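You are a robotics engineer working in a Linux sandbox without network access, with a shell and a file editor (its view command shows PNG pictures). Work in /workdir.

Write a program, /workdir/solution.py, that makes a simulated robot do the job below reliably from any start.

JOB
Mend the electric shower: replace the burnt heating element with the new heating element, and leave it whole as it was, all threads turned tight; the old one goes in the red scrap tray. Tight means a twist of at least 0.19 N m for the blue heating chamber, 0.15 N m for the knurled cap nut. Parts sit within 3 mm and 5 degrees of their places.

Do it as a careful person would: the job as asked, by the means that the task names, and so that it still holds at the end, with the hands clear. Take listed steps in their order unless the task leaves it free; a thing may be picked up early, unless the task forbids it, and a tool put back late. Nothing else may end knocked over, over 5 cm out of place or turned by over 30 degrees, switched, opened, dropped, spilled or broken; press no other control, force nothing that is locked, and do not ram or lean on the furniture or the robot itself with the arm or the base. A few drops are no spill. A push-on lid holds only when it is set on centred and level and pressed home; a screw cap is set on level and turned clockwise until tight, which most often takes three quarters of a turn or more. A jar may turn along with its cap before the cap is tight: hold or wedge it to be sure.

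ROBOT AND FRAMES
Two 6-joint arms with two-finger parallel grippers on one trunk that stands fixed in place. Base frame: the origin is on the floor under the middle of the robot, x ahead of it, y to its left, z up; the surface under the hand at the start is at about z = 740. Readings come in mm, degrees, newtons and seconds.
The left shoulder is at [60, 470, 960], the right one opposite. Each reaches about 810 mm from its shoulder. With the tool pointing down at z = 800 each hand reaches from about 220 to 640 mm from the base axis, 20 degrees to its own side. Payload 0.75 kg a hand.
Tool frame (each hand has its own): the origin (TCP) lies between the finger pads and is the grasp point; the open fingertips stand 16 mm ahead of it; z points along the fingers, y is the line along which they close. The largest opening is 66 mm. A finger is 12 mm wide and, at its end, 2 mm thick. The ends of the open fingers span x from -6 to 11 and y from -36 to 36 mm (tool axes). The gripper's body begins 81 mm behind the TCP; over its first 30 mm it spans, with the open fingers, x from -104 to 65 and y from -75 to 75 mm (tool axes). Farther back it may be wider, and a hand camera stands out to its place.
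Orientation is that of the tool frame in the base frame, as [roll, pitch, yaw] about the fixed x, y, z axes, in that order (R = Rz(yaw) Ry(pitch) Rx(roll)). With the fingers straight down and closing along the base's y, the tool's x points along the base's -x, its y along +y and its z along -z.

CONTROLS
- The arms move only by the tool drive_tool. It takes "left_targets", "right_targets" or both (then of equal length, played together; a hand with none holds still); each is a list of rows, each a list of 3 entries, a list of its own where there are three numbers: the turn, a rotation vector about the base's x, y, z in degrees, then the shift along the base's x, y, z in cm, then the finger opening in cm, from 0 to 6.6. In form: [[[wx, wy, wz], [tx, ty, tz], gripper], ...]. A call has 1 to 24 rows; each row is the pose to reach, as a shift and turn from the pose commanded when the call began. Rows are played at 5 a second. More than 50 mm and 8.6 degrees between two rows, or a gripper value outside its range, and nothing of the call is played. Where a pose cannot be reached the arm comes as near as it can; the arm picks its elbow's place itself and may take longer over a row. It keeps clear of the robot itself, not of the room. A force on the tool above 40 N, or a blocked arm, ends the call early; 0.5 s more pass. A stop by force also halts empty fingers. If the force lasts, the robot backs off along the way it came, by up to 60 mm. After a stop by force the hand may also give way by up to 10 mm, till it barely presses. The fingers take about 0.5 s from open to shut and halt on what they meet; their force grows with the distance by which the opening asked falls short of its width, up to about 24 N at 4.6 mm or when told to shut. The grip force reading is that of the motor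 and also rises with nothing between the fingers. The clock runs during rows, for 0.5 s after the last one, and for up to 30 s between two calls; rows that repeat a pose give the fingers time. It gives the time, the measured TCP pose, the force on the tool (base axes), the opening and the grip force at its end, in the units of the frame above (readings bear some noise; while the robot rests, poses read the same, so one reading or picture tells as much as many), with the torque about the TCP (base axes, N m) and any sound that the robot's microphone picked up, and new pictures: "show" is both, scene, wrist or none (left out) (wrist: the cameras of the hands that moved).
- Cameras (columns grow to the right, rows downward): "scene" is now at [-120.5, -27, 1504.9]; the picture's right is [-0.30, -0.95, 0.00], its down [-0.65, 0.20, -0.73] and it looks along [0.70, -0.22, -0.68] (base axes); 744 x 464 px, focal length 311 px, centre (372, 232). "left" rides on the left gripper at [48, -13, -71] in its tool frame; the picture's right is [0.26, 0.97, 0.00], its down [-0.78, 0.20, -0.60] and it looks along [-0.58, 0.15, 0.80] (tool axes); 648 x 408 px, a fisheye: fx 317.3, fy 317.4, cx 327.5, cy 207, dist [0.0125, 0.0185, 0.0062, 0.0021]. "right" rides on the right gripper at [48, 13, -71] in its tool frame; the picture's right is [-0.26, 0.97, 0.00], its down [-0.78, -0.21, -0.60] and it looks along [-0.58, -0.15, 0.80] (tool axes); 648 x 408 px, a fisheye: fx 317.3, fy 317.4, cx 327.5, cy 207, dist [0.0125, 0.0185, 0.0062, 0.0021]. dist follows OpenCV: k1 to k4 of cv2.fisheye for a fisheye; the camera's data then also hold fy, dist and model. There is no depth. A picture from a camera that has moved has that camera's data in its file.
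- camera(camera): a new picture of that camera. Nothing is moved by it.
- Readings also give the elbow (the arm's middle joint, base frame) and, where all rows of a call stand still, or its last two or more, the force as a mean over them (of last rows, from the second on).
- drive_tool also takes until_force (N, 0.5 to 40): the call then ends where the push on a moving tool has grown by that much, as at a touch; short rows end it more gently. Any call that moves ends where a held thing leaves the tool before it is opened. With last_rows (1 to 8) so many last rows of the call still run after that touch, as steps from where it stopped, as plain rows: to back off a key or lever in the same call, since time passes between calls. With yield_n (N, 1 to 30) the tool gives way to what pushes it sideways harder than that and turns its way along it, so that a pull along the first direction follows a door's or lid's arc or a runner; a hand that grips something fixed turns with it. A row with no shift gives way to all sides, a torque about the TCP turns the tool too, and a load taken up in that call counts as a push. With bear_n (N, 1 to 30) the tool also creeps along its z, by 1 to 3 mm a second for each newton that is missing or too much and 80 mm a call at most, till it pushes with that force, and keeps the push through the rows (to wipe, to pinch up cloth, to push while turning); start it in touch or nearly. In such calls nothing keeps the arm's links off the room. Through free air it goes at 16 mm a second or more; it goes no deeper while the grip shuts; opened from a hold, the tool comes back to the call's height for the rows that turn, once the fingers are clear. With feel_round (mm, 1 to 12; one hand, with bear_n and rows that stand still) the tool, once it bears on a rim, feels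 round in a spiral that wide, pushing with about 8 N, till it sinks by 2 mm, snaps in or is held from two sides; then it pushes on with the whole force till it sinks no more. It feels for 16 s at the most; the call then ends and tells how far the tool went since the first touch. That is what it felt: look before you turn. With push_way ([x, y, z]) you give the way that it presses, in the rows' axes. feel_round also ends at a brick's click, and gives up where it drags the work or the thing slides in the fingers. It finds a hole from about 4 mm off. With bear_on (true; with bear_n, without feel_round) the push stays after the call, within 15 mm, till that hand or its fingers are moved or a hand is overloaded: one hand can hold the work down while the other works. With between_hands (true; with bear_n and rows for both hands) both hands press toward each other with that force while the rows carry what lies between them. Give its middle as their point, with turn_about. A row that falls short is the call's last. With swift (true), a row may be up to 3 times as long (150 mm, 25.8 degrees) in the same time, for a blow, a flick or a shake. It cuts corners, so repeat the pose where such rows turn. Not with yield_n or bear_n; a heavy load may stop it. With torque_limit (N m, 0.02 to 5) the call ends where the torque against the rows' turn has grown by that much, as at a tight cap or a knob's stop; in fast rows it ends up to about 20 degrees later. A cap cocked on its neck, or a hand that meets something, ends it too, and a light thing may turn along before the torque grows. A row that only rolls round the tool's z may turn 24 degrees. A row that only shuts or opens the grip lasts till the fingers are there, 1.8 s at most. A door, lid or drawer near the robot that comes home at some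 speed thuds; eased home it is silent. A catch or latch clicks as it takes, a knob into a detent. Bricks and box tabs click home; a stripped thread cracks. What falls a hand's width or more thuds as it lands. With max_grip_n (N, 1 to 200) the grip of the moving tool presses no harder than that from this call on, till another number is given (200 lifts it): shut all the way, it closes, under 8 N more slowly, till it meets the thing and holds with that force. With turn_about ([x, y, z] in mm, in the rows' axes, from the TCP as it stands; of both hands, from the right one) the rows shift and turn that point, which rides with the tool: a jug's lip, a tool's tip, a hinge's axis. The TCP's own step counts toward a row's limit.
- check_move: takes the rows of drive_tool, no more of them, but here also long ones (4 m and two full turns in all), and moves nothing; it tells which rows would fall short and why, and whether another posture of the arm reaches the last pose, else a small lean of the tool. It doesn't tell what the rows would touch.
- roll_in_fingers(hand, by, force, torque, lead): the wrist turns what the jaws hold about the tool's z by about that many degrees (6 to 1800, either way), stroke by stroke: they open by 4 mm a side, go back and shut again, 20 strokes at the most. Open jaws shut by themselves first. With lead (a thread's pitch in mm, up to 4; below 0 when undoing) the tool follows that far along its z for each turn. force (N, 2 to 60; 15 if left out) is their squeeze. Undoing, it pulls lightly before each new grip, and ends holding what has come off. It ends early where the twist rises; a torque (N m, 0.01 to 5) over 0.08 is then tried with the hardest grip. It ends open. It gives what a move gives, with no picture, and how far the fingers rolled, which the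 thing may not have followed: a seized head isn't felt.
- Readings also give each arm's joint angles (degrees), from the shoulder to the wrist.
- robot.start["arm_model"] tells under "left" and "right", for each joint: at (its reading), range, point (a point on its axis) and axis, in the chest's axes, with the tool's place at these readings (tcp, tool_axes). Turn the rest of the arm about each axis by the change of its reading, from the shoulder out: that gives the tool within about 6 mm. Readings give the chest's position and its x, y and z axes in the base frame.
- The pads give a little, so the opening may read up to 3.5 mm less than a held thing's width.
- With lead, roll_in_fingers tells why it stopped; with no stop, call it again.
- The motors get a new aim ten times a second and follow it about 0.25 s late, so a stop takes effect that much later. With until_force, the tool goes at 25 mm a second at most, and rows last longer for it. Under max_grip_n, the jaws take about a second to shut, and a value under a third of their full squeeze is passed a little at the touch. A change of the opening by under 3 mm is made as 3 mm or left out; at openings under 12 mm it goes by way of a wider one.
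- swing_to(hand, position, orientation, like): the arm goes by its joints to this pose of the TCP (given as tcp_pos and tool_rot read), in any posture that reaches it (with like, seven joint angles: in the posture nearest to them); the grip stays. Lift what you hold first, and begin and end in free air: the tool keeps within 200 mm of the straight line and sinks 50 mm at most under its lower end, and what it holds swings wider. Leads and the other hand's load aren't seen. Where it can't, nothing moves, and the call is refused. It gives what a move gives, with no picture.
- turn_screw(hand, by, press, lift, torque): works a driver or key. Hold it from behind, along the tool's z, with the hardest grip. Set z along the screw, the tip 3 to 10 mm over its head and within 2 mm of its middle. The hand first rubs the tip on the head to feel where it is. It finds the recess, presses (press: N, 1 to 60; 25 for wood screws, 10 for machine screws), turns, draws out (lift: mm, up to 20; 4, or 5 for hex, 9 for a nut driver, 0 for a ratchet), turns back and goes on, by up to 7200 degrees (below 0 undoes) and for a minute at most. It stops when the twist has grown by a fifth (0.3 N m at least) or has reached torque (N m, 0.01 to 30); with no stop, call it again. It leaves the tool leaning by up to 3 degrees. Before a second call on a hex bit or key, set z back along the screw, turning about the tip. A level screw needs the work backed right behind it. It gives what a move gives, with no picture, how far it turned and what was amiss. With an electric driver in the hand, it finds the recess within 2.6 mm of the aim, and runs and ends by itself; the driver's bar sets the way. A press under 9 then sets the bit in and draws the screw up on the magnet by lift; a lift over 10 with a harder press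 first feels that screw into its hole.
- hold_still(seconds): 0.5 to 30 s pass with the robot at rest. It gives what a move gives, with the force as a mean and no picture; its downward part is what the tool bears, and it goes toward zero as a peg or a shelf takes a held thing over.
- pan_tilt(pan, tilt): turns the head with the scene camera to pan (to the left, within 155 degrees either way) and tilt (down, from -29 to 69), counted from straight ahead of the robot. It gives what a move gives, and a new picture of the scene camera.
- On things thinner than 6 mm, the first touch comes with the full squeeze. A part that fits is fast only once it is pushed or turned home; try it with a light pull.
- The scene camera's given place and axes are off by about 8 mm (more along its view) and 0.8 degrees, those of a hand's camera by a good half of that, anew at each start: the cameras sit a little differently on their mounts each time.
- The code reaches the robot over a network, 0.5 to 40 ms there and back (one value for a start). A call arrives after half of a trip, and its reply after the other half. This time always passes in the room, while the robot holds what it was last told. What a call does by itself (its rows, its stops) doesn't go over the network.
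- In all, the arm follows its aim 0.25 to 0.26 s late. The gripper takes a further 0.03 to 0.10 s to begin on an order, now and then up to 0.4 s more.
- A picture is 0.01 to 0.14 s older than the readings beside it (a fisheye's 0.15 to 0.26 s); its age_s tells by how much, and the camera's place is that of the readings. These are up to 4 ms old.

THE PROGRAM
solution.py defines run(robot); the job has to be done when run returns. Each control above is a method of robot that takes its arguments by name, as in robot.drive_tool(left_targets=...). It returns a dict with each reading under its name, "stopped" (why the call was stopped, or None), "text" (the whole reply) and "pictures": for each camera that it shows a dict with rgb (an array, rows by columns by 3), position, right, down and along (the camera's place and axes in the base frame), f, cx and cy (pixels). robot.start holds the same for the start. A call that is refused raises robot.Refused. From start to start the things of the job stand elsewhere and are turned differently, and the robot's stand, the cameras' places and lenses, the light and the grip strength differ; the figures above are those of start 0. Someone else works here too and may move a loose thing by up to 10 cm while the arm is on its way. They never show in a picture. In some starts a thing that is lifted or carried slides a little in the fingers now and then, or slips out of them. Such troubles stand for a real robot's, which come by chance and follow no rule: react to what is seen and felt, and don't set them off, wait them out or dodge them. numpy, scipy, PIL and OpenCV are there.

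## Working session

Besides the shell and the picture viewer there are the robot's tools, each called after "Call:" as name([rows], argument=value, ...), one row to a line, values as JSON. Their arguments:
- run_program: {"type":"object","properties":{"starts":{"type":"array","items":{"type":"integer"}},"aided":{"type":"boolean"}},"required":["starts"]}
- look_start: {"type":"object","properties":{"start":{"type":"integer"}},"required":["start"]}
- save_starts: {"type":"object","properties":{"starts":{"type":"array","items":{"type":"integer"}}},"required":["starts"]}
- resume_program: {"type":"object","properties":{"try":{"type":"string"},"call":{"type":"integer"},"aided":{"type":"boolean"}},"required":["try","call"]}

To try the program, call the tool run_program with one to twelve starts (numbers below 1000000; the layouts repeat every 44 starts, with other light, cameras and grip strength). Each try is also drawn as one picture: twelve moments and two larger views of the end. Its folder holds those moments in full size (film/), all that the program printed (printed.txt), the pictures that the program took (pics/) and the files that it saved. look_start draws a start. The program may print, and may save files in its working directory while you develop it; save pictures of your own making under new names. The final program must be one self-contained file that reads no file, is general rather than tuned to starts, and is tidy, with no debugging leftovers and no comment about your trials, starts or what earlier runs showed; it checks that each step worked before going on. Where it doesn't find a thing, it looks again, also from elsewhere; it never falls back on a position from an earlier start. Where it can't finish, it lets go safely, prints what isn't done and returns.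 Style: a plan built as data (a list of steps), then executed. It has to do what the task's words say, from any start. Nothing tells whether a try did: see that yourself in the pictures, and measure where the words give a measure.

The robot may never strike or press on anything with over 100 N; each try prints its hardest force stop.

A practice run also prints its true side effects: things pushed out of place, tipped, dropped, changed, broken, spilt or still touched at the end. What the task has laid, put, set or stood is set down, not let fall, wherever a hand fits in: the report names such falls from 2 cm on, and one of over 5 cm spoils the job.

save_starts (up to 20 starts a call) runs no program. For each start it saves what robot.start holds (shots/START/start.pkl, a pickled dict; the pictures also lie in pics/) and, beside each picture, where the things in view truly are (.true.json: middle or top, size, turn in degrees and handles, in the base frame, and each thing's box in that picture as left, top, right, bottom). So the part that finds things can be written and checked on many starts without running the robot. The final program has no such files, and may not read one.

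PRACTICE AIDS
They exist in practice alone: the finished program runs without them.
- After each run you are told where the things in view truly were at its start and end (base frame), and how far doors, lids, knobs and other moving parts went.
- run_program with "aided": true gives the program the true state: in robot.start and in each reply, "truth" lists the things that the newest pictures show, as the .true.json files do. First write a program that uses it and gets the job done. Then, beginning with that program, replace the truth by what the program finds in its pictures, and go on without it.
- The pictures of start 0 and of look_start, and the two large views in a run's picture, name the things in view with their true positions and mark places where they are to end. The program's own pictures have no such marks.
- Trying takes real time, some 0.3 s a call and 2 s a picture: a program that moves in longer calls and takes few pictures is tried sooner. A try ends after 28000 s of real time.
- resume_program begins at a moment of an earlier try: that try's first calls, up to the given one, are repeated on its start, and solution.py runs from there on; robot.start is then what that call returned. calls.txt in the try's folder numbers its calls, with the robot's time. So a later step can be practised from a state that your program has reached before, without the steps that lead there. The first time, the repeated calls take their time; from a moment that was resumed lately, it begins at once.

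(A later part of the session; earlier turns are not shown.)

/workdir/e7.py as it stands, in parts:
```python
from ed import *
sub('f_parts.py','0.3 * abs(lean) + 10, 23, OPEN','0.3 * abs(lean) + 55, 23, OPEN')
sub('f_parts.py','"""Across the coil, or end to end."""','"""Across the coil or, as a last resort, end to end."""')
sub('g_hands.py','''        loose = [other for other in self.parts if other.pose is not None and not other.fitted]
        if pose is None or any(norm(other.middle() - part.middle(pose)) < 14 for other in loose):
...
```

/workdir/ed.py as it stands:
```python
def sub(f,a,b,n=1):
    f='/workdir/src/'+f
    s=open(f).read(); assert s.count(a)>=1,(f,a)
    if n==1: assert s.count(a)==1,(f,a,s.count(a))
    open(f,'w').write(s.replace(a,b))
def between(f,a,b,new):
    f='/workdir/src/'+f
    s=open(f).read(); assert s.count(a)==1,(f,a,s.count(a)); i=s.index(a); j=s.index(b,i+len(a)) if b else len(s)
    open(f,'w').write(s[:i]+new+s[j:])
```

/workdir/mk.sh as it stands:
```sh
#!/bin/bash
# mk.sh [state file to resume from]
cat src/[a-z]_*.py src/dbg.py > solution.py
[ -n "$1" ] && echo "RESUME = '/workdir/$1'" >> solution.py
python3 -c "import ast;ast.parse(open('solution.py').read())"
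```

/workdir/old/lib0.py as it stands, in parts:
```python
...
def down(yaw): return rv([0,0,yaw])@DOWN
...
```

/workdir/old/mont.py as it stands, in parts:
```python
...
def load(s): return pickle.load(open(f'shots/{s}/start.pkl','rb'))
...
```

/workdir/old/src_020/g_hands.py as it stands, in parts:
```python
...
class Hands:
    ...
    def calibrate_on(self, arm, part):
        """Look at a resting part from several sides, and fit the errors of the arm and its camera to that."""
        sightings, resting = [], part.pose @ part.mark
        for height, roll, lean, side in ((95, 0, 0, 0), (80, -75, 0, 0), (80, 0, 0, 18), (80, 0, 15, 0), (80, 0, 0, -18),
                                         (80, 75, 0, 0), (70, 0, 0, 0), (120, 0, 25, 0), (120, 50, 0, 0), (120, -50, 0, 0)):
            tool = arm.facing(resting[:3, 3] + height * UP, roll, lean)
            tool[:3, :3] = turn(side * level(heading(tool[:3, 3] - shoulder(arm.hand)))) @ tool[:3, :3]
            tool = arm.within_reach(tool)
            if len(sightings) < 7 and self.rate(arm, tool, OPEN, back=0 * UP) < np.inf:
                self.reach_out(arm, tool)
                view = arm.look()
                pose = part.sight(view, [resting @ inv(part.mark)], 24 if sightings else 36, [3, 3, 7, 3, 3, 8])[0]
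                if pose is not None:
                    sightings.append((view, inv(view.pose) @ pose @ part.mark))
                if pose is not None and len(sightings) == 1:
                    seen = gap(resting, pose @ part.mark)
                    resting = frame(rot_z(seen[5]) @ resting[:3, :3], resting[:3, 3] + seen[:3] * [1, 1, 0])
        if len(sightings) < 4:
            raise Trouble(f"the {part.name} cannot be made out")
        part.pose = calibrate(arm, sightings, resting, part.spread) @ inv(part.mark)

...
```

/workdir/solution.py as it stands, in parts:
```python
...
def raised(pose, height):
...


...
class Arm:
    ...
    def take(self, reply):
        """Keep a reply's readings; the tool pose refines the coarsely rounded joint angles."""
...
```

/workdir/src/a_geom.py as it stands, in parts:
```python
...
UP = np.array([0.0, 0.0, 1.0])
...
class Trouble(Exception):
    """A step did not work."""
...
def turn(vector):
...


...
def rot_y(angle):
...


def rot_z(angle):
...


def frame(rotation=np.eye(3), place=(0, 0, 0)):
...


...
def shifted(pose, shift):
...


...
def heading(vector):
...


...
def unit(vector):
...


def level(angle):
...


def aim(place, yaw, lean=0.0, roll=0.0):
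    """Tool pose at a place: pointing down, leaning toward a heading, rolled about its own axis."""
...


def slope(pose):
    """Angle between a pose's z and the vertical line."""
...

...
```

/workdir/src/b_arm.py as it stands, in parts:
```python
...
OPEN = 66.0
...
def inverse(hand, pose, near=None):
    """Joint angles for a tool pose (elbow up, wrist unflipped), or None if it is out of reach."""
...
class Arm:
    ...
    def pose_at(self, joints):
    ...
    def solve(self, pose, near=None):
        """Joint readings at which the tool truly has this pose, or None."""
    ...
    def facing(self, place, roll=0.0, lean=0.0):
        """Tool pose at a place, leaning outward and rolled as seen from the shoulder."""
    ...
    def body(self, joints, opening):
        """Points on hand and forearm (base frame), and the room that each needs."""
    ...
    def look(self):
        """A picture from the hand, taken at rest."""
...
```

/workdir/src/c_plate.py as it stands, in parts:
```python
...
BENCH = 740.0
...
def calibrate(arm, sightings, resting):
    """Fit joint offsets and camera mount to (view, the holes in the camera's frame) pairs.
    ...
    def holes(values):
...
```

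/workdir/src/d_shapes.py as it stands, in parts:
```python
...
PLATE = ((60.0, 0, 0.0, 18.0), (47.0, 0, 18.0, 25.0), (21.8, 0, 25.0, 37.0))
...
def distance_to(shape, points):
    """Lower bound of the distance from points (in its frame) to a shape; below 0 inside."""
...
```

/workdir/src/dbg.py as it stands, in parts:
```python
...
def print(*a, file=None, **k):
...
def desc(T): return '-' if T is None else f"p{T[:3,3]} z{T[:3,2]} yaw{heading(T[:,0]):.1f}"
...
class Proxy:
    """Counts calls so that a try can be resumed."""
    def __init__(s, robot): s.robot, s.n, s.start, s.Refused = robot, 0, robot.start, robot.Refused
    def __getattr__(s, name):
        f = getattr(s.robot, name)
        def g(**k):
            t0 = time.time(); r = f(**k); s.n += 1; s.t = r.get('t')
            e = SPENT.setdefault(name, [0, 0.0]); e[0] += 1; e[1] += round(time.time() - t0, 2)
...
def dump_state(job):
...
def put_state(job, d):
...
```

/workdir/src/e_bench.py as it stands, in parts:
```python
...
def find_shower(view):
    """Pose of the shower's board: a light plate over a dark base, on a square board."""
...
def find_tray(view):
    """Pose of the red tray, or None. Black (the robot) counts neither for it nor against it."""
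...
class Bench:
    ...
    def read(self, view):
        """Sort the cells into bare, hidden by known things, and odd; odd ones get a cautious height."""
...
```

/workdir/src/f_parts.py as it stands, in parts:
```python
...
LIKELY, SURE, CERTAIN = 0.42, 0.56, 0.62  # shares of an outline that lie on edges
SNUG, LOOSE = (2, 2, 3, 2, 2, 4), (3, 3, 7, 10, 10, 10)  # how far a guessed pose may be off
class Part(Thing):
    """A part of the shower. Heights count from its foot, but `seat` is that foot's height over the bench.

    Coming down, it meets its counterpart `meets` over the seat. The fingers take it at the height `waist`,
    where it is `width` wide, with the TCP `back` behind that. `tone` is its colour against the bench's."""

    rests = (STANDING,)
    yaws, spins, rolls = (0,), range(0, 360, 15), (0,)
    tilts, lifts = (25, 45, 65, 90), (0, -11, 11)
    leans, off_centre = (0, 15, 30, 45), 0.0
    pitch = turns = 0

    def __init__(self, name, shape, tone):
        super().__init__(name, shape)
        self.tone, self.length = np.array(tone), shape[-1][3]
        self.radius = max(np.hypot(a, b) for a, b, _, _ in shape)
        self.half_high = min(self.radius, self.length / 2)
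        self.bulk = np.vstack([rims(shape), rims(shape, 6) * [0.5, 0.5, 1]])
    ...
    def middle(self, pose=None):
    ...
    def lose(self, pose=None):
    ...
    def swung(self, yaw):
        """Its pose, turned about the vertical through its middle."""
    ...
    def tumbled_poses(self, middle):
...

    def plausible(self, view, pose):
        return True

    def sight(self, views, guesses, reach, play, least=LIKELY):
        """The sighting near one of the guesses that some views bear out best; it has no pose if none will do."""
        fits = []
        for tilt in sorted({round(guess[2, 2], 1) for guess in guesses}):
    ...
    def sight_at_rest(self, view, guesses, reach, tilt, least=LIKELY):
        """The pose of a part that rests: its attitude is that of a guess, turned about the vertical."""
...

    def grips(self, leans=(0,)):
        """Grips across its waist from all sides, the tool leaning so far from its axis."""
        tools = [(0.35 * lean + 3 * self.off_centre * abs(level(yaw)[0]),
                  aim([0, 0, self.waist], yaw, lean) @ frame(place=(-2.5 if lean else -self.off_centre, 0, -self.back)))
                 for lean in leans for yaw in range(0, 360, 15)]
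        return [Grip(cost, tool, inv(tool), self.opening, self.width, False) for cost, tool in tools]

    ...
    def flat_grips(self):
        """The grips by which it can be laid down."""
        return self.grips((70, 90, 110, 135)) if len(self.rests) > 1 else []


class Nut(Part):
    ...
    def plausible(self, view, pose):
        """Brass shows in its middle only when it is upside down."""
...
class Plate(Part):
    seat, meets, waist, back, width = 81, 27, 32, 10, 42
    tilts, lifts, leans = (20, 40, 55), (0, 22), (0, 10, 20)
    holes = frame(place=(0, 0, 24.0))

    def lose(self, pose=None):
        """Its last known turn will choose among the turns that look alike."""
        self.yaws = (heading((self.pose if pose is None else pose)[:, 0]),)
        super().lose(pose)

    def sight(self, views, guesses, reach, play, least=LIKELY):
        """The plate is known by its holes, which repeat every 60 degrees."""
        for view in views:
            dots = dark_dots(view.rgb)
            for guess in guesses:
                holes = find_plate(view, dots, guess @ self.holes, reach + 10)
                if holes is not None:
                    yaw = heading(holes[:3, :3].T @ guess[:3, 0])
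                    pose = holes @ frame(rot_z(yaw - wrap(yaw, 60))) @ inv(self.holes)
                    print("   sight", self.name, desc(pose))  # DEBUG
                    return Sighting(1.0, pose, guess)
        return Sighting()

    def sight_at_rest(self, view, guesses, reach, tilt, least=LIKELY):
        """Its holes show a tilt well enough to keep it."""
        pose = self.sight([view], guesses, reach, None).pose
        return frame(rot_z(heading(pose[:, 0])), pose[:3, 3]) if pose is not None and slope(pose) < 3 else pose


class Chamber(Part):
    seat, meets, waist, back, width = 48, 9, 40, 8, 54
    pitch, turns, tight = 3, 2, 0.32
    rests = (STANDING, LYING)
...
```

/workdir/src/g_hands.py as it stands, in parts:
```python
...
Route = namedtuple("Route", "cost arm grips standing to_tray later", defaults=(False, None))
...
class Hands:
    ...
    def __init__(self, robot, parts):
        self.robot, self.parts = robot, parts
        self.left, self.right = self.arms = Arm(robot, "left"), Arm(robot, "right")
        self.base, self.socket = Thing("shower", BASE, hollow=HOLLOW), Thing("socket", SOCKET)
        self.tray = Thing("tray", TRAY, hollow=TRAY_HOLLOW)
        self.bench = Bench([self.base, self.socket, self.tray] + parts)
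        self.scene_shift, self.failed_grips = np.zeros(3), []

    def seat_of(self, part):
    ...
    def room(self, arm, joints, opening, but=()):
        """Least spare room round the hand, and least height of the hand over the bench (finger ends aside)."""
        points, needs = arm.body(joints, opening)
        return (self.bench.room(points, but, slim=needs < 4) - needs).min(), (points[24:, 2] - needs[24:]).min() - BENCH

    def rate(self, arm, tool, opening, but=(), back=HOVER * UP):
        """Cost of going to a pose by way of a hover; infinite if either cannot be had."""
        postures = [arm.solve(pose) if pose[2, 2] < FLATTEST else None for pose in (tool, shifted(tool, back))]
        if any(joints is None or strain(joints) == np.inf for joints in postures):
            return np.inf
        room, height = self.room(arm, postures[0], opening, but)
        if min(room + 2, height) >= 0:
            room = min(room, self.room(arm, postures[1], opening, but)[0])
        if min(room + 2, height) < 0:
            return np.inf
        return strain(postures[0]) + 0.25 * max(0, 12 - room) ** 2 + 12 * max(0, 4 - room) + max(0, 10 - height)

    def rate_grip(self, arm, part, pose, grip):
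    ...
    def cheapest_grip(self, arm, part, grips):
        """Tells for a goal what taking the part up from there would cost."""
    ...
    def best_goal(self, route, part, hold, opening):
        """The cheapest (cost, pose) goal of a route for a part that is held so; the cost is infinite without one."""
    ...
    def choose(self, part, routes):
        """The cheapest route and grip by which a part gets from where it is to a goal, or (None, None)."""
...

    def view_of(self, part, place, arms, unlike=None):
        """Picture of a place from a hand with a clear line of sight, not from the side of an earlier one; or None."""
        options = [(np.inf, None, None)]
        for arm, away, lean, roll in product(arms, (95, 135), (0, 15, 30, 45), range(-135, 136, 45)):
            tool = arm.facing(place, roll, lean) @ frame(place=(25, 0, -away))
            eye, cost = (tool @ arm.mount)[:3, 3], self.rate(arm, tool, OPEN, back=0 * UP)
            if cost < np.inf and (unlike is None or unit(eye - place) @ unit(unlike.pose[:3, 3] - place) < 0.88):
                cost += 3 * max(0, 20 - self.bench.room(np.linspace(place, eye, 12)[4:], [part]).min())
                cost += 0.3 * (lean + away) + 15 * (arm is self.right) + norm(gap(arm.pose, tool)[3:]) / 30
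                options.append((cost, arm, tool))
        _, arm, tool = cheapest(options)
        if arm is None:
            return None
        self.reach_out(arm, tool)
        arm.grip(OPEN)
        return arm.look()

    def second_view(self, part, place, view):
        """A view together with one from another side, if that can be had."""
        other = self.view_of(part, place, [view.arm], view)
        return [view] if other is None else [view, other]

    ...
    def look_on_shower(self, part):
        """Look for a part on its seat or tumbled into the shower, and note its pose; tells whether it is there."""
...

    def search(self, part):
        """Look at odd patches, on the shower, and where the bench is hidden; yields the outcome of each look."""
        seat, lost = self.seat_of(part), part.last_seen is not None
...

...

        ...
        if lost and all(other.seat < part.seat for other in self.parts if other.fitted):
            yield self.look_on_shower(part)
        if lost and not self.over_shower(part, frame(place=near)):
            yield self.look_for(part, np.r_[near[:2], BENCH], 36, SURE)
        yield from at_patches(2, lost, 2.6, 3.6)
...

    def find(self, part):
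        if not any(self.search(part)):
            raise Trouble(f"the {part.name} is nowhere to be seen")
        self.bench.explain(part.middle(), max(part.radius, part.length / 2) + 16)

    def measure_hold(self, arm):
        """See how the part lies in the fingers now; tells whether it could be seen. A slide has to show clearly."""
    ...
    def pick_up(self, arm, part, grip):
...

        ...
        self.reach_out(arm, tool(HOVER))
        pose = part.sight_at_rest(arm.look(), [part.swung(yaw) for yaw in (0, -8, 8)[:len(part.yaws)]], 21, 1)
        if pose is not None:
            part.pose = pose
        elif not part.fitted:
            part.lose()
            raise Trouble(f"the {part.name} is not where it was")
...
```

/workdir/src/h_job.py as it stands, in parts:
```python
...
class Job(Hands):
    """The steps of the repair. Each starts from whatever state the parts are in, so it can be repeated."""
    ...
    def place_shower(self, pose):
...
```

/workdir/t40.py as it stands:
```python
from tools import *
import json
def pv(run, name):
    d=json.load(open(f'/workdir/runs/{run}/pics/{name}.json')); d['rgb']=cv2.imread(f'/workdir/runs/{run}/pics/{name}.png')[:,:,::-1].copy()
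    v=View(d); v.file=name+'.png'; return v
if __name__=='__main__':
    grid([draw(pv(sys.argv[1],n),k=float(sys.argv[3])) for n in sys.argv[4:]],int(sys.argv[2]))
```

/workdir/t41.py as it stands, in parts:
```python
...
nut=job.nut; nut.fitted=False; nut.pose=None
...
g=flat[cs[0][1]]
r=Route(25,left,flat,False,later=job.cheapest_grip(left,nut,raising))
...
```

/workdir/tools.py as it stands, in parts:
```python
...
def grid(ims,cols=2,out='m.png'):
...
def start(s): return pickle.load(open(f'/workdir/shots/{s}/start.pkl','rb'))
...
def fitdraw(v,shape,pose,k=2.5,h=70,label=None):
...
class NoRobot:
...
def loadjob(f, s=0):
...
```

```bash
cd /workdir && cat > t42.py <<'E'
from t40 import *
def hv(job, run, name):
    arm = job.left if name.endswith('left') else job.right
    v = pv(run, name); j = inverse(arm.hand, v.given @ inv(arm.given_mount))
    v.arm, v.joints, v.tool, v.width = arm, j, arm.pose_at(j), 66.0
    v.pose = v.tool @ arm.mount
    return v
def rebuild(run):
    """Calibrated job from the pictures of a try."""
    job=Job(NoRobot(start(int(run.split('start')[1]))))
    names=[os.path.basename(f)[:-4] for f in sorted(glob.glob(f'runs/{run}/pics/*.png'))][3:]
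    scenes=[i for i,n in enumerate(names) if 'scene' in n]
    v0=pv(run,names[0]); job.place_shower(find_shower(v0)); job.tray.pose=find_tray(v0); job.bench.read(v0)
    for arm,group in ((job.left,names[1:scenes[1]]),(job.right,[n for n in names[scenes[1]+1:scenes[2]] if 'right' in n])):
        plate,sightings=job.plate,[]; holes=plate.pose@plate.holes
        for n in group:
            view=hv(job,run,n); pose=plate.sight([view],[holes@inv(plate.holes)],24 if sightings else 36,None).pose
            if pose is not None: sightings.append((view,inv(view.pose)@pose@plate.holes))
            if pose is not None and len(sightings)==1: holes=frame(rot_z(heading(pose[:,0])),np.r_[(pose@plate.holes)[:2,3],holes[2,3]])
        if len(sightings)<4: continue
        pose=calibrate(arm,sightings,holes)@inv(plate.holes)
        if arm is job.left:
            plate.yaw,shift=heading(pose[:,0]),(pose[:3,3]-job.base.pose[:3,3])*[1,1,0]
            job.scene_shift+=shift; job.place_shower(shifted(job.base.pose,shift))
            v=pv(run,names[scenes[1]]); v.pose=shifted(v.given,job.scene_shift); job.tray.pose=find_tray(v); job.bench.read(v)
        else: arm.stand=plate.pose@inv(pose)
    return job
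if __name__=='__main__':
    job=rebuild(sys.argv[1]); pickle.dump(dump_state(job),open(f'runs/{sys.argv[1]}/rebuilt.pkl','wb')); print(desc(job.base.pose))
E
python3 t42.py 035_start8101 | grep -v sight; python3 t42.py 035_start10129 | grep -v sight
cat > t43.py <<'E'
from t42 import *
run='035_start8101'
job=loadjob(f'runs/{run}/rebuilt.pkl',8101); plate=job.plate; seat=job.seat_of(plate)
ims=[]
for pair in (('206_left','209_left'),('338_left','341_left'),('869_left','872_left'),('753_left','756_left')):
    views=[hv(job,run,n) for n in pair]
    mid=plate.middle(seat)
    guesses=[frame(rot_z(yaw)@rot_y(t),seat[:3,3]+[0,0,23]) for t in (20,40,62) for yaw in range(0,360,20)]
    t0=time.time(); s=Part.sight(plate,views,guesses,24,LOOSE,0.2); print(s.quality,desc(s.pose),slope(s.pose),time.time()-t0)
    ims+=[fitdraw(v,PLATE,s.pose,k=1.5,h=130) for v in views]
    print([plate.sight([v],[s.pose],10,None).quality for v in views])
grid(ims,4)
E
python3 t43.py
```

```text
shower [(0.84, array([423.47,  43.81]), 0.76), (0.22, array([358.48, 787.65]), 0.18), (0.36, array([626.87, 396.42]), 0.14)]
tray 0.69 [ 376. -182.] 55.0
cal left [-0.    0.33 -0.68 -1.8   1.21  3.4  -1.84 -2.79 -0.76 -0.25  0.02 -0.16  4.23  6.02  3.71] [0.87 0.74 0.93 1.07 0.8  0.48] 7
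tray 0.78 [ 382. -176.] 55.0
cal right [-0.    0.08  0.3  -1.18 -1.34 -3.36  1.55  3.23 -1.66  0.08 -0.23 -0.16  1.65  3.82  3.46] [0.66 0.64 2.15 1.36 1.24 0.52] 7
p[428.24  50.02 740.  ] z[0. 0. 1.] yaw0.3
shower [(0.88, array([418.94,  40.29]), 0.75), (0.21, array([359.93, 801.06]), 0.31), (0.35, array([629.79, 393.35]), 0.22)]
tray 0.86 [ 362. -214.] 25.000000000000004
cal left [ 0.    0.07 -0.07 -1.98  0.72 -2.94 -6.16  2.76  4.41 -0.32 -0.43  0.15 12.5   5.75 -2.94] [0.57 0.53 1.26 0.29 0.72 0.38] 7
tray 0.86 [ 370. -202.] 25.000000000000004
cal right [ 0.    0.04 -0.33 -0.53 -0.08 -1.24 -1.21 -1.7  -3.26 -0.18 -0.14 -0.07  4.06  1.19  1.28] [0.75 0.9  2.04 0.8  0.51 0.58] 7
p[427.31  51.19 740.  ] z[-0. -0.  1.] yaw-0.9
   sight spray plate [(0.3, 0.46), (0.28, 0.47), (0.24, 0.49), (0.24, 0.93), (0.22, 0.94)] p[449.    53.26 842.5 ] z[0.83 0.31 0.46] yaw20.1
0.3045774647887324 p[449.    53.26 842.5 ] z[0.83 0.31 0.46] yaw20.1 62.688463058845045 6.1899778842926025
[0.0, 0.0]
   sight spray plate [(0.25, 0.46), (0.22, 0.94), (0.21, 0.94), (0.2, 0.46), (0.2, 0.95)] p[448.51  38.1  844.19] z[0.84 0.27 0.46] yaw20.8
0.2523364485981308 p[448.51  38.1  844.19] z[0.84 0.27 0.46] yaw20.8 62.42526628579024 6.486207485198975
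[0.0, 0.0]
   sight spray plate [(0.25, 0.45), (0.22, 0.76), (0.21, 0.76), (0.21, 0.95), (0.21, 0.95)] p[439.8   32.87 845.8 ] z[0.84 0.3  0.45] yaw20.0
0.25193798449612403 p[439.8   32.87 845.8 ] z[0.84 0.3  0.45] yaw20.0 63.50442527659836 6.473012447357178
[0.0, 0.0]
   sight spray plate [(0.27, 0.45), (0.22, 0.47), (0.22, 0.95), (0.2, 0.95), (0.2, 0.76)] p[440.06  33.18 845.12] z[0.84 0.3  0.45] yaw20.0
0.2697495183044316 p[440.06  33.18 845.12] z[0.84 0.3  0.45] yaw20.0 63.47527241503299 6.393755674362183
[0.0, 0.0]
```

View /workdir/m.png

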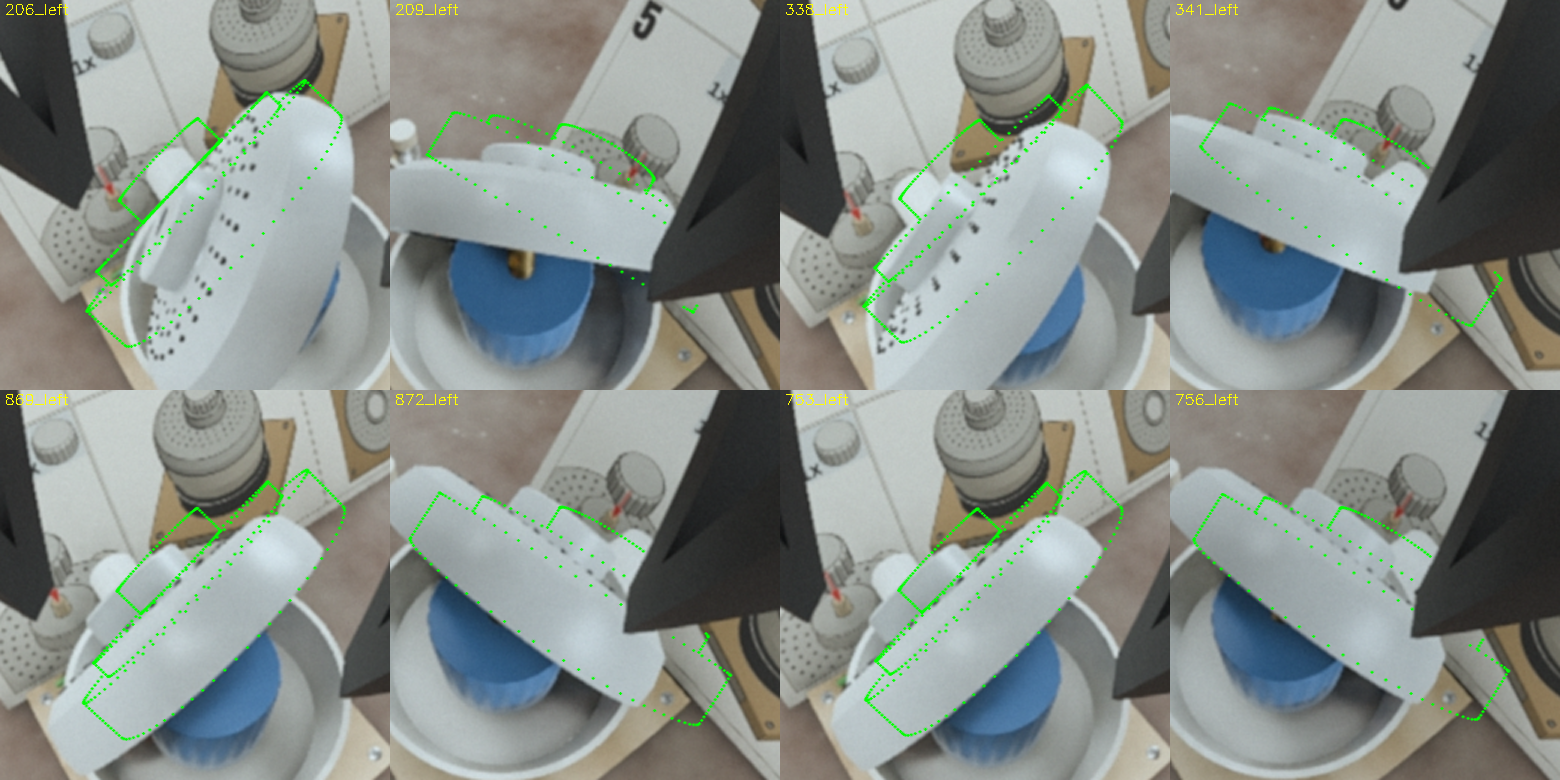

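```bash
cd /workdir && cp -r src old/src_035 && python3 - <<'E'
from ed import *
sub('f_parts.py','''    def grips(self, leans=(0,)):
        """Grips across its waist from all sides, the tool leaning so far from its axis."""
        tools = [(0.35 * lean + 3 * self.off_centre * abs(level(yaw)[0]),
                  aim([0, 0, self.waist], yaw, lean) @ frame(place=(-2.5 if lean else -self.off_centre, 0, -self.back)))
                 for lean in leans for yaw in range(0, 360, 15)]
''','''    def grips(self, leans=(0,), roll=0, higher=0.0):
        """Grips across its waist from all sides, the tool leaning so far from its axis."""
        tools = [(0.35 * lean + 3 * self.off_centre * abs(level(yaw)[0]),
                  aim((self.waist + higher) * UP, yaw, lean, roll)
                  @ frame(place=(-2.5 if lean else -self.off_centre, 0, -self.back)))
                 for lean in leans for yaw in range(0, 360, 15)]
''')
sub('f_parts.py','''        """The grips by which it can be laid down."""
        return self.grips((70, 90, 110, 135)) if len(self.rests) > 1 else []
''','''        """The grips by which it can be laid down; the rolled ones take it when it is upside down."""
        return self.grips((70, 90, 110, 135)) + self.grips((135,), 180, -1.5) if len(self.rests) > 1 else []
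''')
sub('f_parts.py','''    def plausible(self, view, pose):
        return True
''','''    def plausible(self, view, pose):
        return True

    def turned_away(self, view):
        return False
''')
sub('f_parts.py','''    tilts, lifts = (25, 45, 65, 90), (0, -11, 11)
''','''    tilts, lifts, sides = (25, 45, 65, 90), (0, -11, 11), ()
''')
sub('f_parts.py','''    tilts, lifts, leans = (20, 40, 55), (0, 22), (0, 10, 20)
''','''    tilts, lifts, sides, leans = (20, 40, 60), (0, 22), range(0, 360, 60), (0, 10, 20)
''')
sub('f_parts.py','''        super().lose(pose)

''','''        super().lose(pose)

    def attitude(self, standing, hold):
        """Held steeply, it comes down on one side of its rim, so that the hand keeps off the bench."""
        return turn(max(0, slope(hold) - 60) * level(heading(hold[2]) + 90))

    def turned_away(self, view):
        return unit(view.pose[:3, 3] - self.middle()) @ self.pose[:3, 2] < 0.7

''')
sub('f_parts.py','''pose is not None and slope(pose) < 3 else pose
''','''pose is not None and slope(pose) < 3 else pose

    def raising_grips(self):
        """When it leans, its hub can also be taken from the side."""
        return self.grips(self.leans) + (self.grips((35, 48, 60, 72), higher=2.5) if slope(self.pose) > 15 else [])
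''')
sub('g_hands.py','''        self.scene_shift, self.failed_grips = np.zeros(3), []
''','''        self.scene_shift, self.failed_grips, self.sought = np.zeros(3), [], None
''')
between('g_hands.py','''        """Least spare room round the hand, and least''','''    def rate(self''','''        """Least spare room round the hand, and least height of the hand over the bench (finger ends aside).

        A part that is being sought may stand on its edge in the shower."""
        points, needs = arm.body(joints, opening)
        room = self.bench.room(points, but, slim=needs < 4)
        if self.sought:
            on_edge = ((self.sought.radius + 8, 0, 0, 48 + 2 * self.sought.radius),)
            room = np.minimum(room, distance_to(on_edge, points - self.base.pose[:3, 3]))
        return (room - needs).min(), (points[24:, 2] - needs[24:]).min() - BENCH

''')
between('g_hands.py','''    def view_of(self''','''                cost += 3 * max(0, 20''','''    def view_of(self, part, place, arms, dislike=lambda side: 0.0):
        """Picture of a place from a hand with a clear line of sight, or None; `dislike` rates the side it is from."""
        options = [(np.inf, None, None)]
        for arm, away, lean, roll in product(arms, (95, 135), (0, 15, 30, 45), range(-135, 136, 45)):
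            tool = arm.facing(place, roll, lean) @ frame(place=(25, 0, -away))
            eye = (tool @ arm.mount)[:3, 3]
            cost = self.rate(arm, tool, OPEN, back=0 * UP) + dislike(unit(eye - place))
            if cost < np.inf:
''')
sub('g_hands.py','''        other = self.view_of(part, place, [view.arm], view)
''','''        first = unit(view.pose[:3, 3] - place)
        other = self.view_of(part, place, [view.arm], lambda side: 0.0 if side @ first < 0.88 else np.inf)
''')
sub('g_hands.py','''    def search(self, part):''','''    def look_round_shower(self, part):
        """Look from all round for a part that shows itself to one side only; yields whether it was seen."""
        middle = part.middle(self.seat_of(part))
        for yaw in part.sides:
            view = self.view_of(part, middle, self.arms, lambda side: -150 * side @ level(yaw))
            part.pose = view and part.sight([view], part.tumbled_poses(middle), 40, LOOSE, SURE).pose
            yield part.pose is not None

    def search(self, part):''')
sub('g_hands.py','''            yield self.look_on_shower(part)
''','''            yield self.look_on_shower(part)
            yield from self.look_round_shower(part)
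''')
sub('g_hands.py','''    def find(self, part):
        if not any(self.search(part)):
            raise Trouble(f"the {part.name} is nowhere to be seen")
''','''    def find(self, part):
        self.sought = part
        if not any(self.search(part)):
            raise Trouble(f"the {part.name} is nowhere to be seen")
        self.sought = None
''')
sub('g_hands.py','''        pose = part.sight_at_rest(arm.look(), [part.swung(yaw) for yaw in (0, -8, 8)[:len(part.yaws)]], 21, 1)
        if pose is not None:
            part.pose = pose
        elif not part.fitted:
''','''        view = arm.look()
        pose = part.sight_at_rest(view, [part.swung(yaw) for yaw in (0, -8, 8)[:len(part.yaws)]], 21, 1)
        if pose is not None:
            part.pose = pose
        elif not part.fitted and not part.turned_away(view):
''')
E
cat > t44.py <<'E'
from t42 import *
import tools, builtins
tools.print=lambda *a,**k:None
for f,s in (('runs/035_start8101/rebuilt.pkl',8101),('runs/033_start127/state_05.pkl',0),('runs/034_start138/state_05.pkl',0),('runs/032_start73/state_05.pkl',0)):
    job=loadjob(f,s); plate=job.plate; seat=job.seat_of(plate); job.nut.fitted=False
    if s: job.nut.pose=None
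    left,right=job.arms; plate.fitted=False; mid=plate.middle(seat)
    builtins.print(f,job.base.pose[:2,3])
    for yaw in range(0,360,30):
        plate.pose=frame(rot_z(yaw)@rot_y(61.5),seat[:3,3]+23*UP+3*level(yaw))
        from_above=job.cheapest_grip(left,plate,plate.grips()[::2]); raising=plate.raising_grips()
        t=time.time(); r,g=job.choose(plate,[Route(0,left,raising,True,later=from_above),Route(30,right,raising,True,later=from_above)])
        builtins.print('  ',yaw, None if r is None else (r.arm.hand, round(slope(g.hold)), round(job.rate_grip(r.arm,plate,plate.pose,g)), round(job.best_goal(r,plate,g.hold,g.opening)[0]), (plate.pose@g.tool)[:3,2], r.arm.solve(plate.pose@g.tool).round()), f'{time.time()-t:.0f}s',flush=True)
E
python3 t44.py; python3 t41.py | tail -9 | cut -c1-200; python3 t41.py | sed -n 4p
```

```text
runs/035_start8101/rebuilt.pkl [428.24  50.02]
   0 ('left', 72, 27, 9, array([ 0.18,  0.  , -0.98]), array([49., 47., 53., -6., 72., 47.])) 0s
   30 ('left', 60, 109, 8, array([-0.02, -0.01, -1.  ]), array([45., 50., 47.,  3., 83., 71.])) 0s
   60 ('left', 60, 29, 8, array([-0.01, -0.02, -1.  ]), array([ 45.,  44.,  58.,   3.,  77., 101.])) 0s
   90 ('left', 0, 6, 2, array([-0.  , -0.88, -0.48]), array([ 29.,  33., 104.,  90.,  49.,  48.])) 0s
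   120 ('left', 35, 22, 5, array([ 0.22, -0.39, -0.89]), array([ 45.,  24.,  99.,  14.,  31., 153.])) 0s
   150 ('left', 35, 21, 5, array([ 0.39, -0.22, -0.89]), array([  54.,   25.,   97.,  -17.,   34., -146.])) 0s
   180 ('left', 0, 5, 2, array([ 0.88, -0.  , -0.48]), array([ 70.,  36.,  97., -78.,  56., -58.])) 0s
   210 ('left', 0, 4, 2, array([ 0.76,  0.44, -0.48]), array([ 71.,  56.,  58., -58.,  87., -68.])) 0s
   240 ('left', 60, 26, 8, array([ 0.01,  0.02, -1.  ]), array([ 53.,  52.,  43.,   0.,  84., -71.])) 0s
   270 ('left', 72, 27, 9, array([-0.  , -0.18, -0.98]), array([ 49.,  47.,  53.,   9.,  71., -47.])) 0s
   300 ('left', 72, 26, 9, array([ 0.09, -0.16, -0.98]), array([ 49.,  47.,  54.,   4.,  68., -15.])) 0s
   330 ('left', 72, 110, 9, array([ 0.16, -0.09, -0.98]), array([49., 47., 54., -2., 69., 16.])) 0s
runs/033_start127/state_05.pkl [377.23  -7.11]
p[413.78 275.28 758.99] z[-0.68 -0.18 -0.71] yaw15.0 (array([  18.,   54.,   74.,   23.,   92., -155.]), np.float64(4.223424565869927), (np.float64(0.0), np.float64(12.156854249492312)))
(np.float64(35.404264773328286), array([[  0.62,   0.17,   0.77, 352.72],
       [ -0.74,  -0.2 ,   0.64, 185.89],
       [  0.26,  -0.97,   0.  , 757.85],
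       [  0.  ,   0.  ,   0.  ,   1.  ]]))
(np.float64(8.71412836773934), array([[ -0.33,  -0.09,  -0.94, 428.93],
       [  0.91,   0.24,  -0.34, 195.25],
       [  0.26,  -0.97,   0.  , 757.85],
       [  0.  ,   0.  ,   0.  ,   1.  ]]))
[(np.float64(52.300170585039574), 103), (np.float64(52.46189305244267), 104), (np.float64(53.03331877670085), 105), (np.float64(53.46197996164064), 101), (np.float64(54.937907374159195), 106), (np.float64(57.704308500708784), 100)Traceback (most recent call last):
  File "/workdir/t44.py", line 12, in <module>
    t=time.time(); r,g=job.choose(plate,[Route(0,left,raising,True,later=from_above),Route(30,right,raising,True,later=from_above)])
                       ~~~~~~~~~~^^^^^^^^^^^^^^^^^^^^^^^^^^^^^^^^^^^^^^^^^^^^^^^^^^^^^^^^^^^^^^^^^^^^^^^^^^^^^^^^^^^^^^^^^^^^^^^^^^^
  File "<string>", line 1289, in choose
  File "<string>", line 1264, in best_goal
  File "<string>", line 1255, in spots_for
  File "<string>", line 1241, in spots_on_bench
  File "<string>", line 909, in spots
TypeError: unsupported operand type(s) for |: 'bool' and 'NoneType'
```

```bash
cd /workdir && python3 - <<'E'
from ed import *
between('f_parts.py','''        """When it leans, its hub''','''

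class Chamber''','''        """When it leans, its hub can also be taken from the side."""
        steep = self.grips((35, 48, 60, 72), 0, 2.5) + self.grips((20, 35, 48), 180, 2.5)
        return self.grips(self.leans) + (steep if slope(self.pose) > 15 else [])
''')
E
sed -i 's/job=loadjob(f,s); plate/job=loadjob(f,s); job.bench.read(job.bench.view); plate/' t44.py; python3 t44.py
```

```text
runs/035_start8101/rebuilt.pkl [428.24  50.02]
   0 ('left', 72, 27, 9, array([ 0.18,  0.  , -0.98]), array([49., 47., 53., -6., 72., 47.])) 0s
   30 ('left', 48, 109, 7, array([-0.2 , -0.12, -0.97]), array([  41.,   55.,   39.,   15.,   90., -113.])) 0s
   60 ('left', 60, 29, 8, array([-0.01, -0.02, -1.  ]), array([ 45.,  44.,  58.,   3.,  77., 101.])) 0s
   90 ('left', 0, 6, 2, array([-0.  , -0.88, -0.48]), array([ 29.,  33., 104.,  90.,  49.,  48.])) 0s
   120 ('left', 48, 17, 7, array([ 0.12, -0.2 , -0.97]), array([ 47.,  31.,  83.,   6.,  52., -18.])) 0s
   150 ('left', 48, 17, 7, array([ 0.2 , -0.12, -0.97]), array([52., 31., 82., -4., 53., 21.])) 0s
   180 ('left', 0, 5, 2, array([ 0.88, -0.  , -0.48]), array([ 70.,  36.,  97., -78.,  56., -58.])) 0s
   210 ('left', 0, 4, 2, array([ 0.76,  0.44, -0.48]), array([ 71.,  56.,  58., -58.,  87., -68.])) 0s
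   240 ('left', 60, 26, 8, array([ 0.01,  0.02, -1.  ]), array([ 53.,  52.,  43.,   0.,  84., -71.])) 0s
   270 ('left', 72, 27, 9, array([-0.  , -0.18, -0.98]), array([ 49.,  47.,  53.,   9.,  71., -47.])) 0s
   300 ('left', 72, 26, 9, array([ 0.09, -0.16, -0.98]), array([ 49.,  47.,  54.,   4.,  68., -15.])) 0s
   330 ('left', 72, 110, 9, array([ 0.16, -0.09, -0.98]), array([49., 47., 54., -2., 69., 16.])) 0s
runs/033_start127/state_05.pkl [377.23  -7.11]
   0 ('left', 72, 30, 11, array([ 0.18,  0.  , -0.98]), array([ 57.,  52.,  44., -10.,  79.,  54.])) 0s
   30 ('left', 72, 31, 11, array([ 0.16,  0.09, -0.98]), array([ 57.,  52.,  43., -11.,  85.,  84.])) 0s
   60 ('left', 35, 16, 4, array([-0.22, -0.39, -0.89]), array([ 44.,  42.,  67.,  27.,  68., -90.])) 0s
   90 ('left', 0, 9, 1, array([-0.  , -0.88, -0.48]), array([ 40.,  32., 106.,  97.,  44.,  45.])) 0s
   120 ('left', 35, 17, 4, array([ 0.22, -0.39, -0.89]), array([ 55.,  27.,  94.,   3.,  34., -11.])) 0s
   150 ('left', 35, 17, 4, array([ 0.39, -0.22, -0.89]), array([ 63.,  30.,  89., -23.,  42.,  43.])) 0s
   180 ('left', 0, 12, 3, array([ 0.88, -0.  , -0.48]), array([ 78.,  43.,  84., -73.,  65., 116.])) 0s
   210 ('left', 35, 19, 5, array([ 0.39,  0.22, -0.89]), array([ 69.,  55.,  41., -27.,  89., -83.])) 0s
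   240 ('left', 72, 31, 11, array([-0.09, -0.16, -0.98]), array([ 56.,  52.,  44.,   9.,  81., -69.])) 0s
   270 ('left', 72, 30, 11, array([-0.  , -0.18, -0.98]), array([ 56.,  52.,  45.,   5.,  76., -39.])) 0s
   300 ('left', 72, 29, 11, array([ 0.09, -0.16, -0.98]), array([56., 52., 45., -0., 74., -8.])) 0s
   330 ('left', 72, 29, 11, array([ 0.16, -0.09, -0.98]), array([56., 52., 45., -6., 75., 23.])) 0s
runs/034_start138/state_05.pkl [268.5  265.25]
   0 ('left', 35, 16, 19, array([-0.45,  0.  , -0.89]), array([  32.,   18.,  108.,   16.,   77., -155.])) 1s
   30 ('left', 35, 98, 19, array([-0.39, -0.22, -0.89]), array([ 24.,  12., 118.,  25.,  67.,  41.])) 5s
   60 ('left', 35, 28, 19, array([-0.1 , -0.47, -0.88]), array([  18.,   -2.,  138.,   42.,   48., -141.])) 2s
   90 ('left', 35, 19, 19, array([-0.  , -0.45, -0.89]), array([ 20.,  -8., 145.,  42.,  40.,  79.])) 2s
   120 ('left', 35, 25, 19, array([ 0.22, -0.39, -0.89]), array([ 34., -18., 153.,  32.,  23., -53.])) 2s
   150 ('left', 35, 26, 19, array([ 0.39, -0.22, -0.89]), array([ 55., -18., 154., -27.,  22.,  49.])) 2s
   180 ('left', 20, 14, 19, array([ 0.66, -0.  , -0.75]), array([ 79.,  -5., 149., -61.,  47., 129.])) 2s
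   210 ('left', 20, 12, 19, array([ 0.57,  0.33, -0.75]), array([ 78.,   8., 131., -43.,  63., 136.])) 2s
   240 ('left', 20, 12, 19, array([ 0.33,  0.57, -0.75]), array([ 71.,  19., 114., -29.,  78., 145.])) 1s
   270 ('left', 0, 2, 20, array([ 0.  ,  0.88, -0.48]), array([ 64.,  40.,  90., -22., 107., -21.])) 1s
   300 ('left', 10, 7, 18, array([-0.39,  0.68, -0.62]), array([ 51.,  39.,  85.,  -6., 107.,  -9.])) 1s
   330 ('left', 10, 7, 18, array([-0.68,  0.39, -0.62]), array([ 39.,  39.,  85.,   9., 107.,   7.])) 1s
runs/032_start73/state_05.pkl [529.5  190.66]
   0 ('left', 72, 26, 9, array([ 0.18,  0.  , -0.98]), array([31., 44., 59., -7., 70., 32.])) 0s
   30 ('left', 60, 25, 9, array([-0.02, -0.01, -1.  ]), array([27., 51., 46.,  0., 86., 56.])) 0s
   60 ('left', 35, 16, 6, array([-0.22, -0.39, -0.89]), array([17., 49., 53., 25., 86., 73.])) 0s
   90 ('left', 0, 5, 3, array([-0.  , -0.88, -0.48]), array([ 8., 41., 89., 70., 68., 56.])) 0s
   120 ('left', 0, 14, 3, array([ 0.44, -0.76, -0.48]), array([ 14.,  28., 115., 106.,  43.,  40.])) 0s
   150 ('left', 48, 17, 2, array([ 0.2 , -0.12, -0.97]), array([31., 29., 87., -2., 52.,  0.])) 0s
   180 ('left', 0, 14, 3, array([ 0.88, -0.  , -0.48]), array([  48.,   28.,  114., -106.,   44.,  -43.])) 0s
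   210 ('left', 0, 5, 3, array([ 0.76,  0.44, -0.48]), array([ 54.,  42.,  87., -71.,  70., -58.])) 0s
   240 ('left', 10, 14, 7, array([ 0.39,  0.68, -0.62]), array([ 50.,  61.,  42., -49.,  99., -68.])) 0s
   270 ('left', 60, 25, 9, array([ 0.  ,  0.03, -1.  ]), array([ 34.,  51.,  46.,  -2.,  86., -56.])) 0s
   300 ('left', 72, 26, 9, array([ 0.09, -0.16, -0.98]), array([ 31.,  44.,  59.,   4.,  70., -32.])) 0s
   330 ('left', 72, 25, 9, array([ 0.16, -0.09, -0.98]), array([31., 44., 59., -1., 68.,  0.])) 0s
```

```bash
cd /workdir && ./mk.sh && cat >> solution.py <<'E'
def resume(job, robot):
    put_state(job, pickle.load(open('/workdir/runs/035_start8101/rebuilt.pkl', 'rb')))
    for a in job.arms: a.take(robot.start); a.command = a.at_ease; a.opening = min(a.width, 66.0)
    job.nut.fitted = False; job.nut.pose = frame(place=(361, 179, 740.))
    job.new.pose = frame(rot_z(33), (420, 214, 740.))
    job.plate.lose(raised(job.plate.pose, 50))
    return 5
E
```

```text
(no output)
```

Call:
resume_program(try="035_start8101", call=168)

```text
start 8101: the program crashed; ended at 262 s after 0 calls; force stops 0; side effects: none; picture: runs/037_start8101/film.png
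truly, at the start (base frame, mm): grey spray plate middle [425.0, 45.0, 840.0], turned -90.0 degrees; new heating element middle [314.0, 60.0, 749.0], turned -102.0 degrees; knurled cap nut middle [425.0, 45.0, 868.0], turned -90.0 degrees; scrap top [371.0, -178.0, 744.0], turned -37.0 degrees; red scrap tray middle [371.0, -178.0, 752.0], turned -37.0 degrees; leaflet middle [604.0, -72.0, 873.0], turned -88.0 degrees; notched timber block middle [310.0, -400.0, 765.0], turned -86.0 degrees; red grommet middle [480.0, -360.0, 749.0], turned -90.0 degrees
truly, at the end (base frame, mm): grey spray plate middle [440.0, 59.0, 853.0], turned -82.0 degrees; new heating element middle [431.0, 185.0, 763.0], turned -69.0 degrees; blue heating chamber middle [425.0, 45.0, 828.0], turned -90.0 degrees; knurled cap nut middle [358.0, 174.0, 750.0], turned -17.0 degrees; scrap top [371.0, -178.0, 744.0], turned -37.0 degrees; notched timber block middle [310.0, -400.0, 765.0], turned -86.0 degrees; punched steel stud middle [465.0, -440.0, 757.0], turned -3.0 degrees; yellow conduit middle [394.0, -635.0, 762.0], turned -90.0 degrees; head track middle [310.0, -660.0, 755.0], turned -92.0 degrees; red grommet middle [480.0, -360.0, 749.0], turned -90.0 degrees
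Traceback (most recent call last):
  File "solution.py", line 2013, in run
    job = Job(robot)
  File "solution.py", line 1664, in __init__
    super().__init__(robot, [self.burnt, self.new, self.chamber, self.plate, self.nut])
    ~~~~~~~~~~~~~~~~^^^^^^^^^^^^^^^^^^^^^^^^^^^^^^^^^^^^^^^^^^^^^^^^^^^^^^^^^^^^^^^^^^^
  File "solution.py", line 1186, in __init__
    self.left, self.right = self.arms = Arm(robot, "left"), Arm(robot, "right")
                                        ~~~^^^^^^^^^^^^^^^
  File "solution.py", line 257, in __init__
    self.given_mount = inv(forward(hand, self.joints)) @ View(robot.start["pictures"][hand]).given
                                                              ~~~~~~~~~~~~~~~~~~~~~~~^^^^^^
KeyError: 'left'
```

```bash
cd /workdir && python3 - <<'E'
from ed import *
sub('dbg.py','''    def __init__(s, robot): s.robot, s.n, s.start, s.Refused = robot, 0, robot.start, robot.Refused
''','''    def __init__(s, robot):
        s.robot, s.n, s.start, s.Refused = robot, 0, robot.start, robot.Refused
        if not all(h in (s.start.get('pictures') or {}) for h in ('left', 'right')):
            s.start = dict(s.start, pictures=pickle.load(open('/workdir/shots/0/start.pkl', 'rb'))['pictures'])
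''')
E
cat > h8101.py <<'E'
def resume(job, robot):
    put_state(job, pickle.load(open('/workdir/runs/035_start8101/rebuilt.pkl', 'rb')))
    for a in job.arms: a.take(robot.start); a.command = a.at_ease; a.opening = min(a.width, 66.0)
    job.nut.fitted = False; job.nut.pose = frame(place=(361, 179, 740.))
    job.new.pose = frame(rot_z(21), (434, 190, 740.))
    job.plate.lose(raised(job.plate.pose, 50))
    return 5
E
./mk.sh && cat h8101.py >> solution.py
```

```text
(no output)
```

Call:
resume_program(try="035_start8101", call=168)

```text
start 8101: the program ran to its end; ended at 785 s after 344 calls; force stops 0; side effects: none; picture: runs/038_start8101/film.png
truly, at the start (base frame, mm): grey spray plate middle [425.0, 45.0, 840.0], turned -90.0 degrees; new heating element middle [314.0, 60.0, 749.0], turned -102.0 degrees; knurled cap nut middle [425.0, 45.0, 868.0], turned -90.0 degrees; scrap top [371.0, -178.0, 744.0], turned -37.0 degrees; red scrap tray middle [371.0, -178.0, 752.0], turned -37.0 degrees; leaflet middle [604.0, -72.0, 873.0], turned -88.0 degrees; notched timber block middle [310.0, -400.0, 765.0], turned -86.0 degrees; red grommet middle [480.0, -360.0, 749.0], turned -90.0 degrees
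truly, at the end (base frame, mm): grey spray plate middle [424.0, 45.0, 840.0], turned -150.0 degrees; knurled cap nut middle [425.0, 45.0, 868.0], turned -21.0 degrees; burnt heating element middle [363.0, -178.0, 767.0], turned -161.0 degrees; scrap top [371.0, -178.0, 744.0], turned -37.0 degrees; notched timber block middle [310.0, -400.0, 765.0], turned -86.0 degrees; punched steel stud middle [465.0, -440.0, 757.0], turned -3.0 degrees; yellow conduit middle [394.0, -635.0, 762.0], turned -90.0 degrees; head track middle [310.0, -660.0, 755.0], turned -92.0 degrees; red grommet middle [480.0, -360.0, 749.0], turned -90.0 degrees
trouble (plug in the new element): the new element lies askew in the fingers
```

```bash
cd /workdir && sed -n '1,/=== 6/p' runs/038_start8101/log.txt | cut -c1-220; grep -B12 -A12 askew runs/038_start8101/log.txt | cut -c1-220
```

```text
=== 5 take off the spray plate: call 0 t=None cpu=0
   [v001]
tray 0.77 [ 382. -176.] 55.0
patches [(array([558.,  56.]), 3.13, array([-0.06, -0.09, -0.12])), (array([704., 838.]), 5.18, array([-0.15, -0.17, -0.22]))]
   [v002]
tray 0.77 [ 378. -174.] 55.0
patches [(array([558.,  56.]), 3.13, array([-0.06, -0.09, -0.12])), (array([702., 838.]), 5.21, array([-0.16, -0.18, -0.23]))]
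   [v003]
   [v004]
   [v005]
   sight spray plate p[430.9   53.35 845.78] z[0.64 0.64 0.42] yaw45.2
   choose spray plate 59.6 ('left', 0, 'p[453.01  80.89 869.11] z[ 0.21 -0.4  -0.89] yaw-149.3', 62)
   [v006]
   sight spray plate p[431.07  52.54 846.21] z[0.64 0.65 0.42] yaw45.1
   gripped [ 0.8  -0.5   0.55] t=308.1 left p[453.84  79.63 870.15] tilt[ 12.63 -23.14] F[ 0.   0.1 -0.5] T[ 0.03  0.01 -0.06] w43.1 
   way 17 True 912.4681676007077
   [v007]
   set down [557.8  272.42 782.47] False t=330.3 left p[558.96 272.53 783.43] tilt[43.28 24.63] F[-3.3  2.5  7.4] T[-0.17 -0.05 -0.05] w42.7 
   [v008]
tray 0.78 [ 382. -176.] 55.0
patches [(array([586., 282.]), 0.64, array([0.04, 0.03, 0.01])), (array([740., 828.]), 6.96, array([-1.15, -1.18, -1.22]))]
   [v009]
   sight spray plate p[565.97 274.84 740.77] z[0. 0. 1.] yaw52.3
done: take off the spray plate
=== 6 take off the heating chamber: call 49 t=None cpu=15
   tray rim 0.45 p[ 376.11 -171.25  740.04] z[ 0. -0.  1.] yaw53.4 0.5
   tray rim 0.45 p[ 376.11 -171.23  740.04] z[-0. -0.  1.] yaw53.4 0.5
   [v017]
tray 0.65 [ 382. -176.] 55.0
done: put the burnt element in the scrap tray
=== 9 plug in the new element: call 122 t=None cpu=21
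   [v018]
   sight new element [(0.56, 1.0), (0.55, 1.0), (0.54, 1.0)] p[432.8  191.62 741.25] z[-0.  0.  1.] yaw22.1
   gripped [-0.37 -0.62  0.6 ] t=476.9 left p[433.16 189.22 784.85] tilt[0.37 0.09] F[-1.2  2.  -0.1] T[-0.02 -0.05  0.02] w16.6 
   [v019]
   sight new element [(0.38, 1.0)] p[427.36  50.33 829.57] z[ 0.02 -0.04  1.  ] yaw90.4
   sight new element [(0.49, 0.92), (0.48, 0.92), (0.48, 0.92), (0.39, 1.0), (0.31, 0.99)] p[443.55  52.67 826.62] z[-0.38 -0.    0.92] yaw90.8
trouble (plug in the new element): the new element lies askew in the fingers
   [v020]
   sight new element [(0.34, 1.0)] p[454.74 191.03 770.32] z[-0.01 -0.01  1.  ] yaw-0.3
   sight new element [(0.54, 0.91), (0.36, 1.0), (0.34, 1.0), (0.33, 0.91), (0.29, 0.91)] p[452.83 175.17 776.45] z[-0.01  0.42  0.91] yaw0.0
   set down [456.   189.57 783.61] False t=500.2 left p[457.59 189.38 784.24] tilt[ 0.75 -0.29] F[-3.7  3.2 12.5] T[0.02 0.12 0.  ] w16.6 
   [v021]
tray 0.66 [ 382. -176.] 50.0
patches [(array([480., 198.]), 0.83, array([0.16, 0.18, 0.18])), (array([564.,  90.]), 2.9, array([0.02, 0.03, 0.02])), (array([562.,  16.]), 3.15, array([0.04, 0.05, 0.03]))]
   [v022]
   sight new element [(0.77, 1.0), (0.75, 1.0), (0.67, 1.0), (0.62, 1.0), (0.36, 0.02)] p[456.94 189.72 741.85] z[-0. -0.  1.] yaw89.6
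   [v023]
   sight new element [(0.76, 1.0), (0.75, 1.0), (0.74, 1.0)] p[456.72 189.84 742.59] z[-0.01 -0.    1.  ] yaw89.9
   gripped [-0.52  0.32 -1.25] t=527.2 left p[458.05 190.14 784.34] tilt[-0.14  0.3 ] F[-0.3  1.3 -0.3] T[-0.06 -0.06  0.01] w16.6 
```

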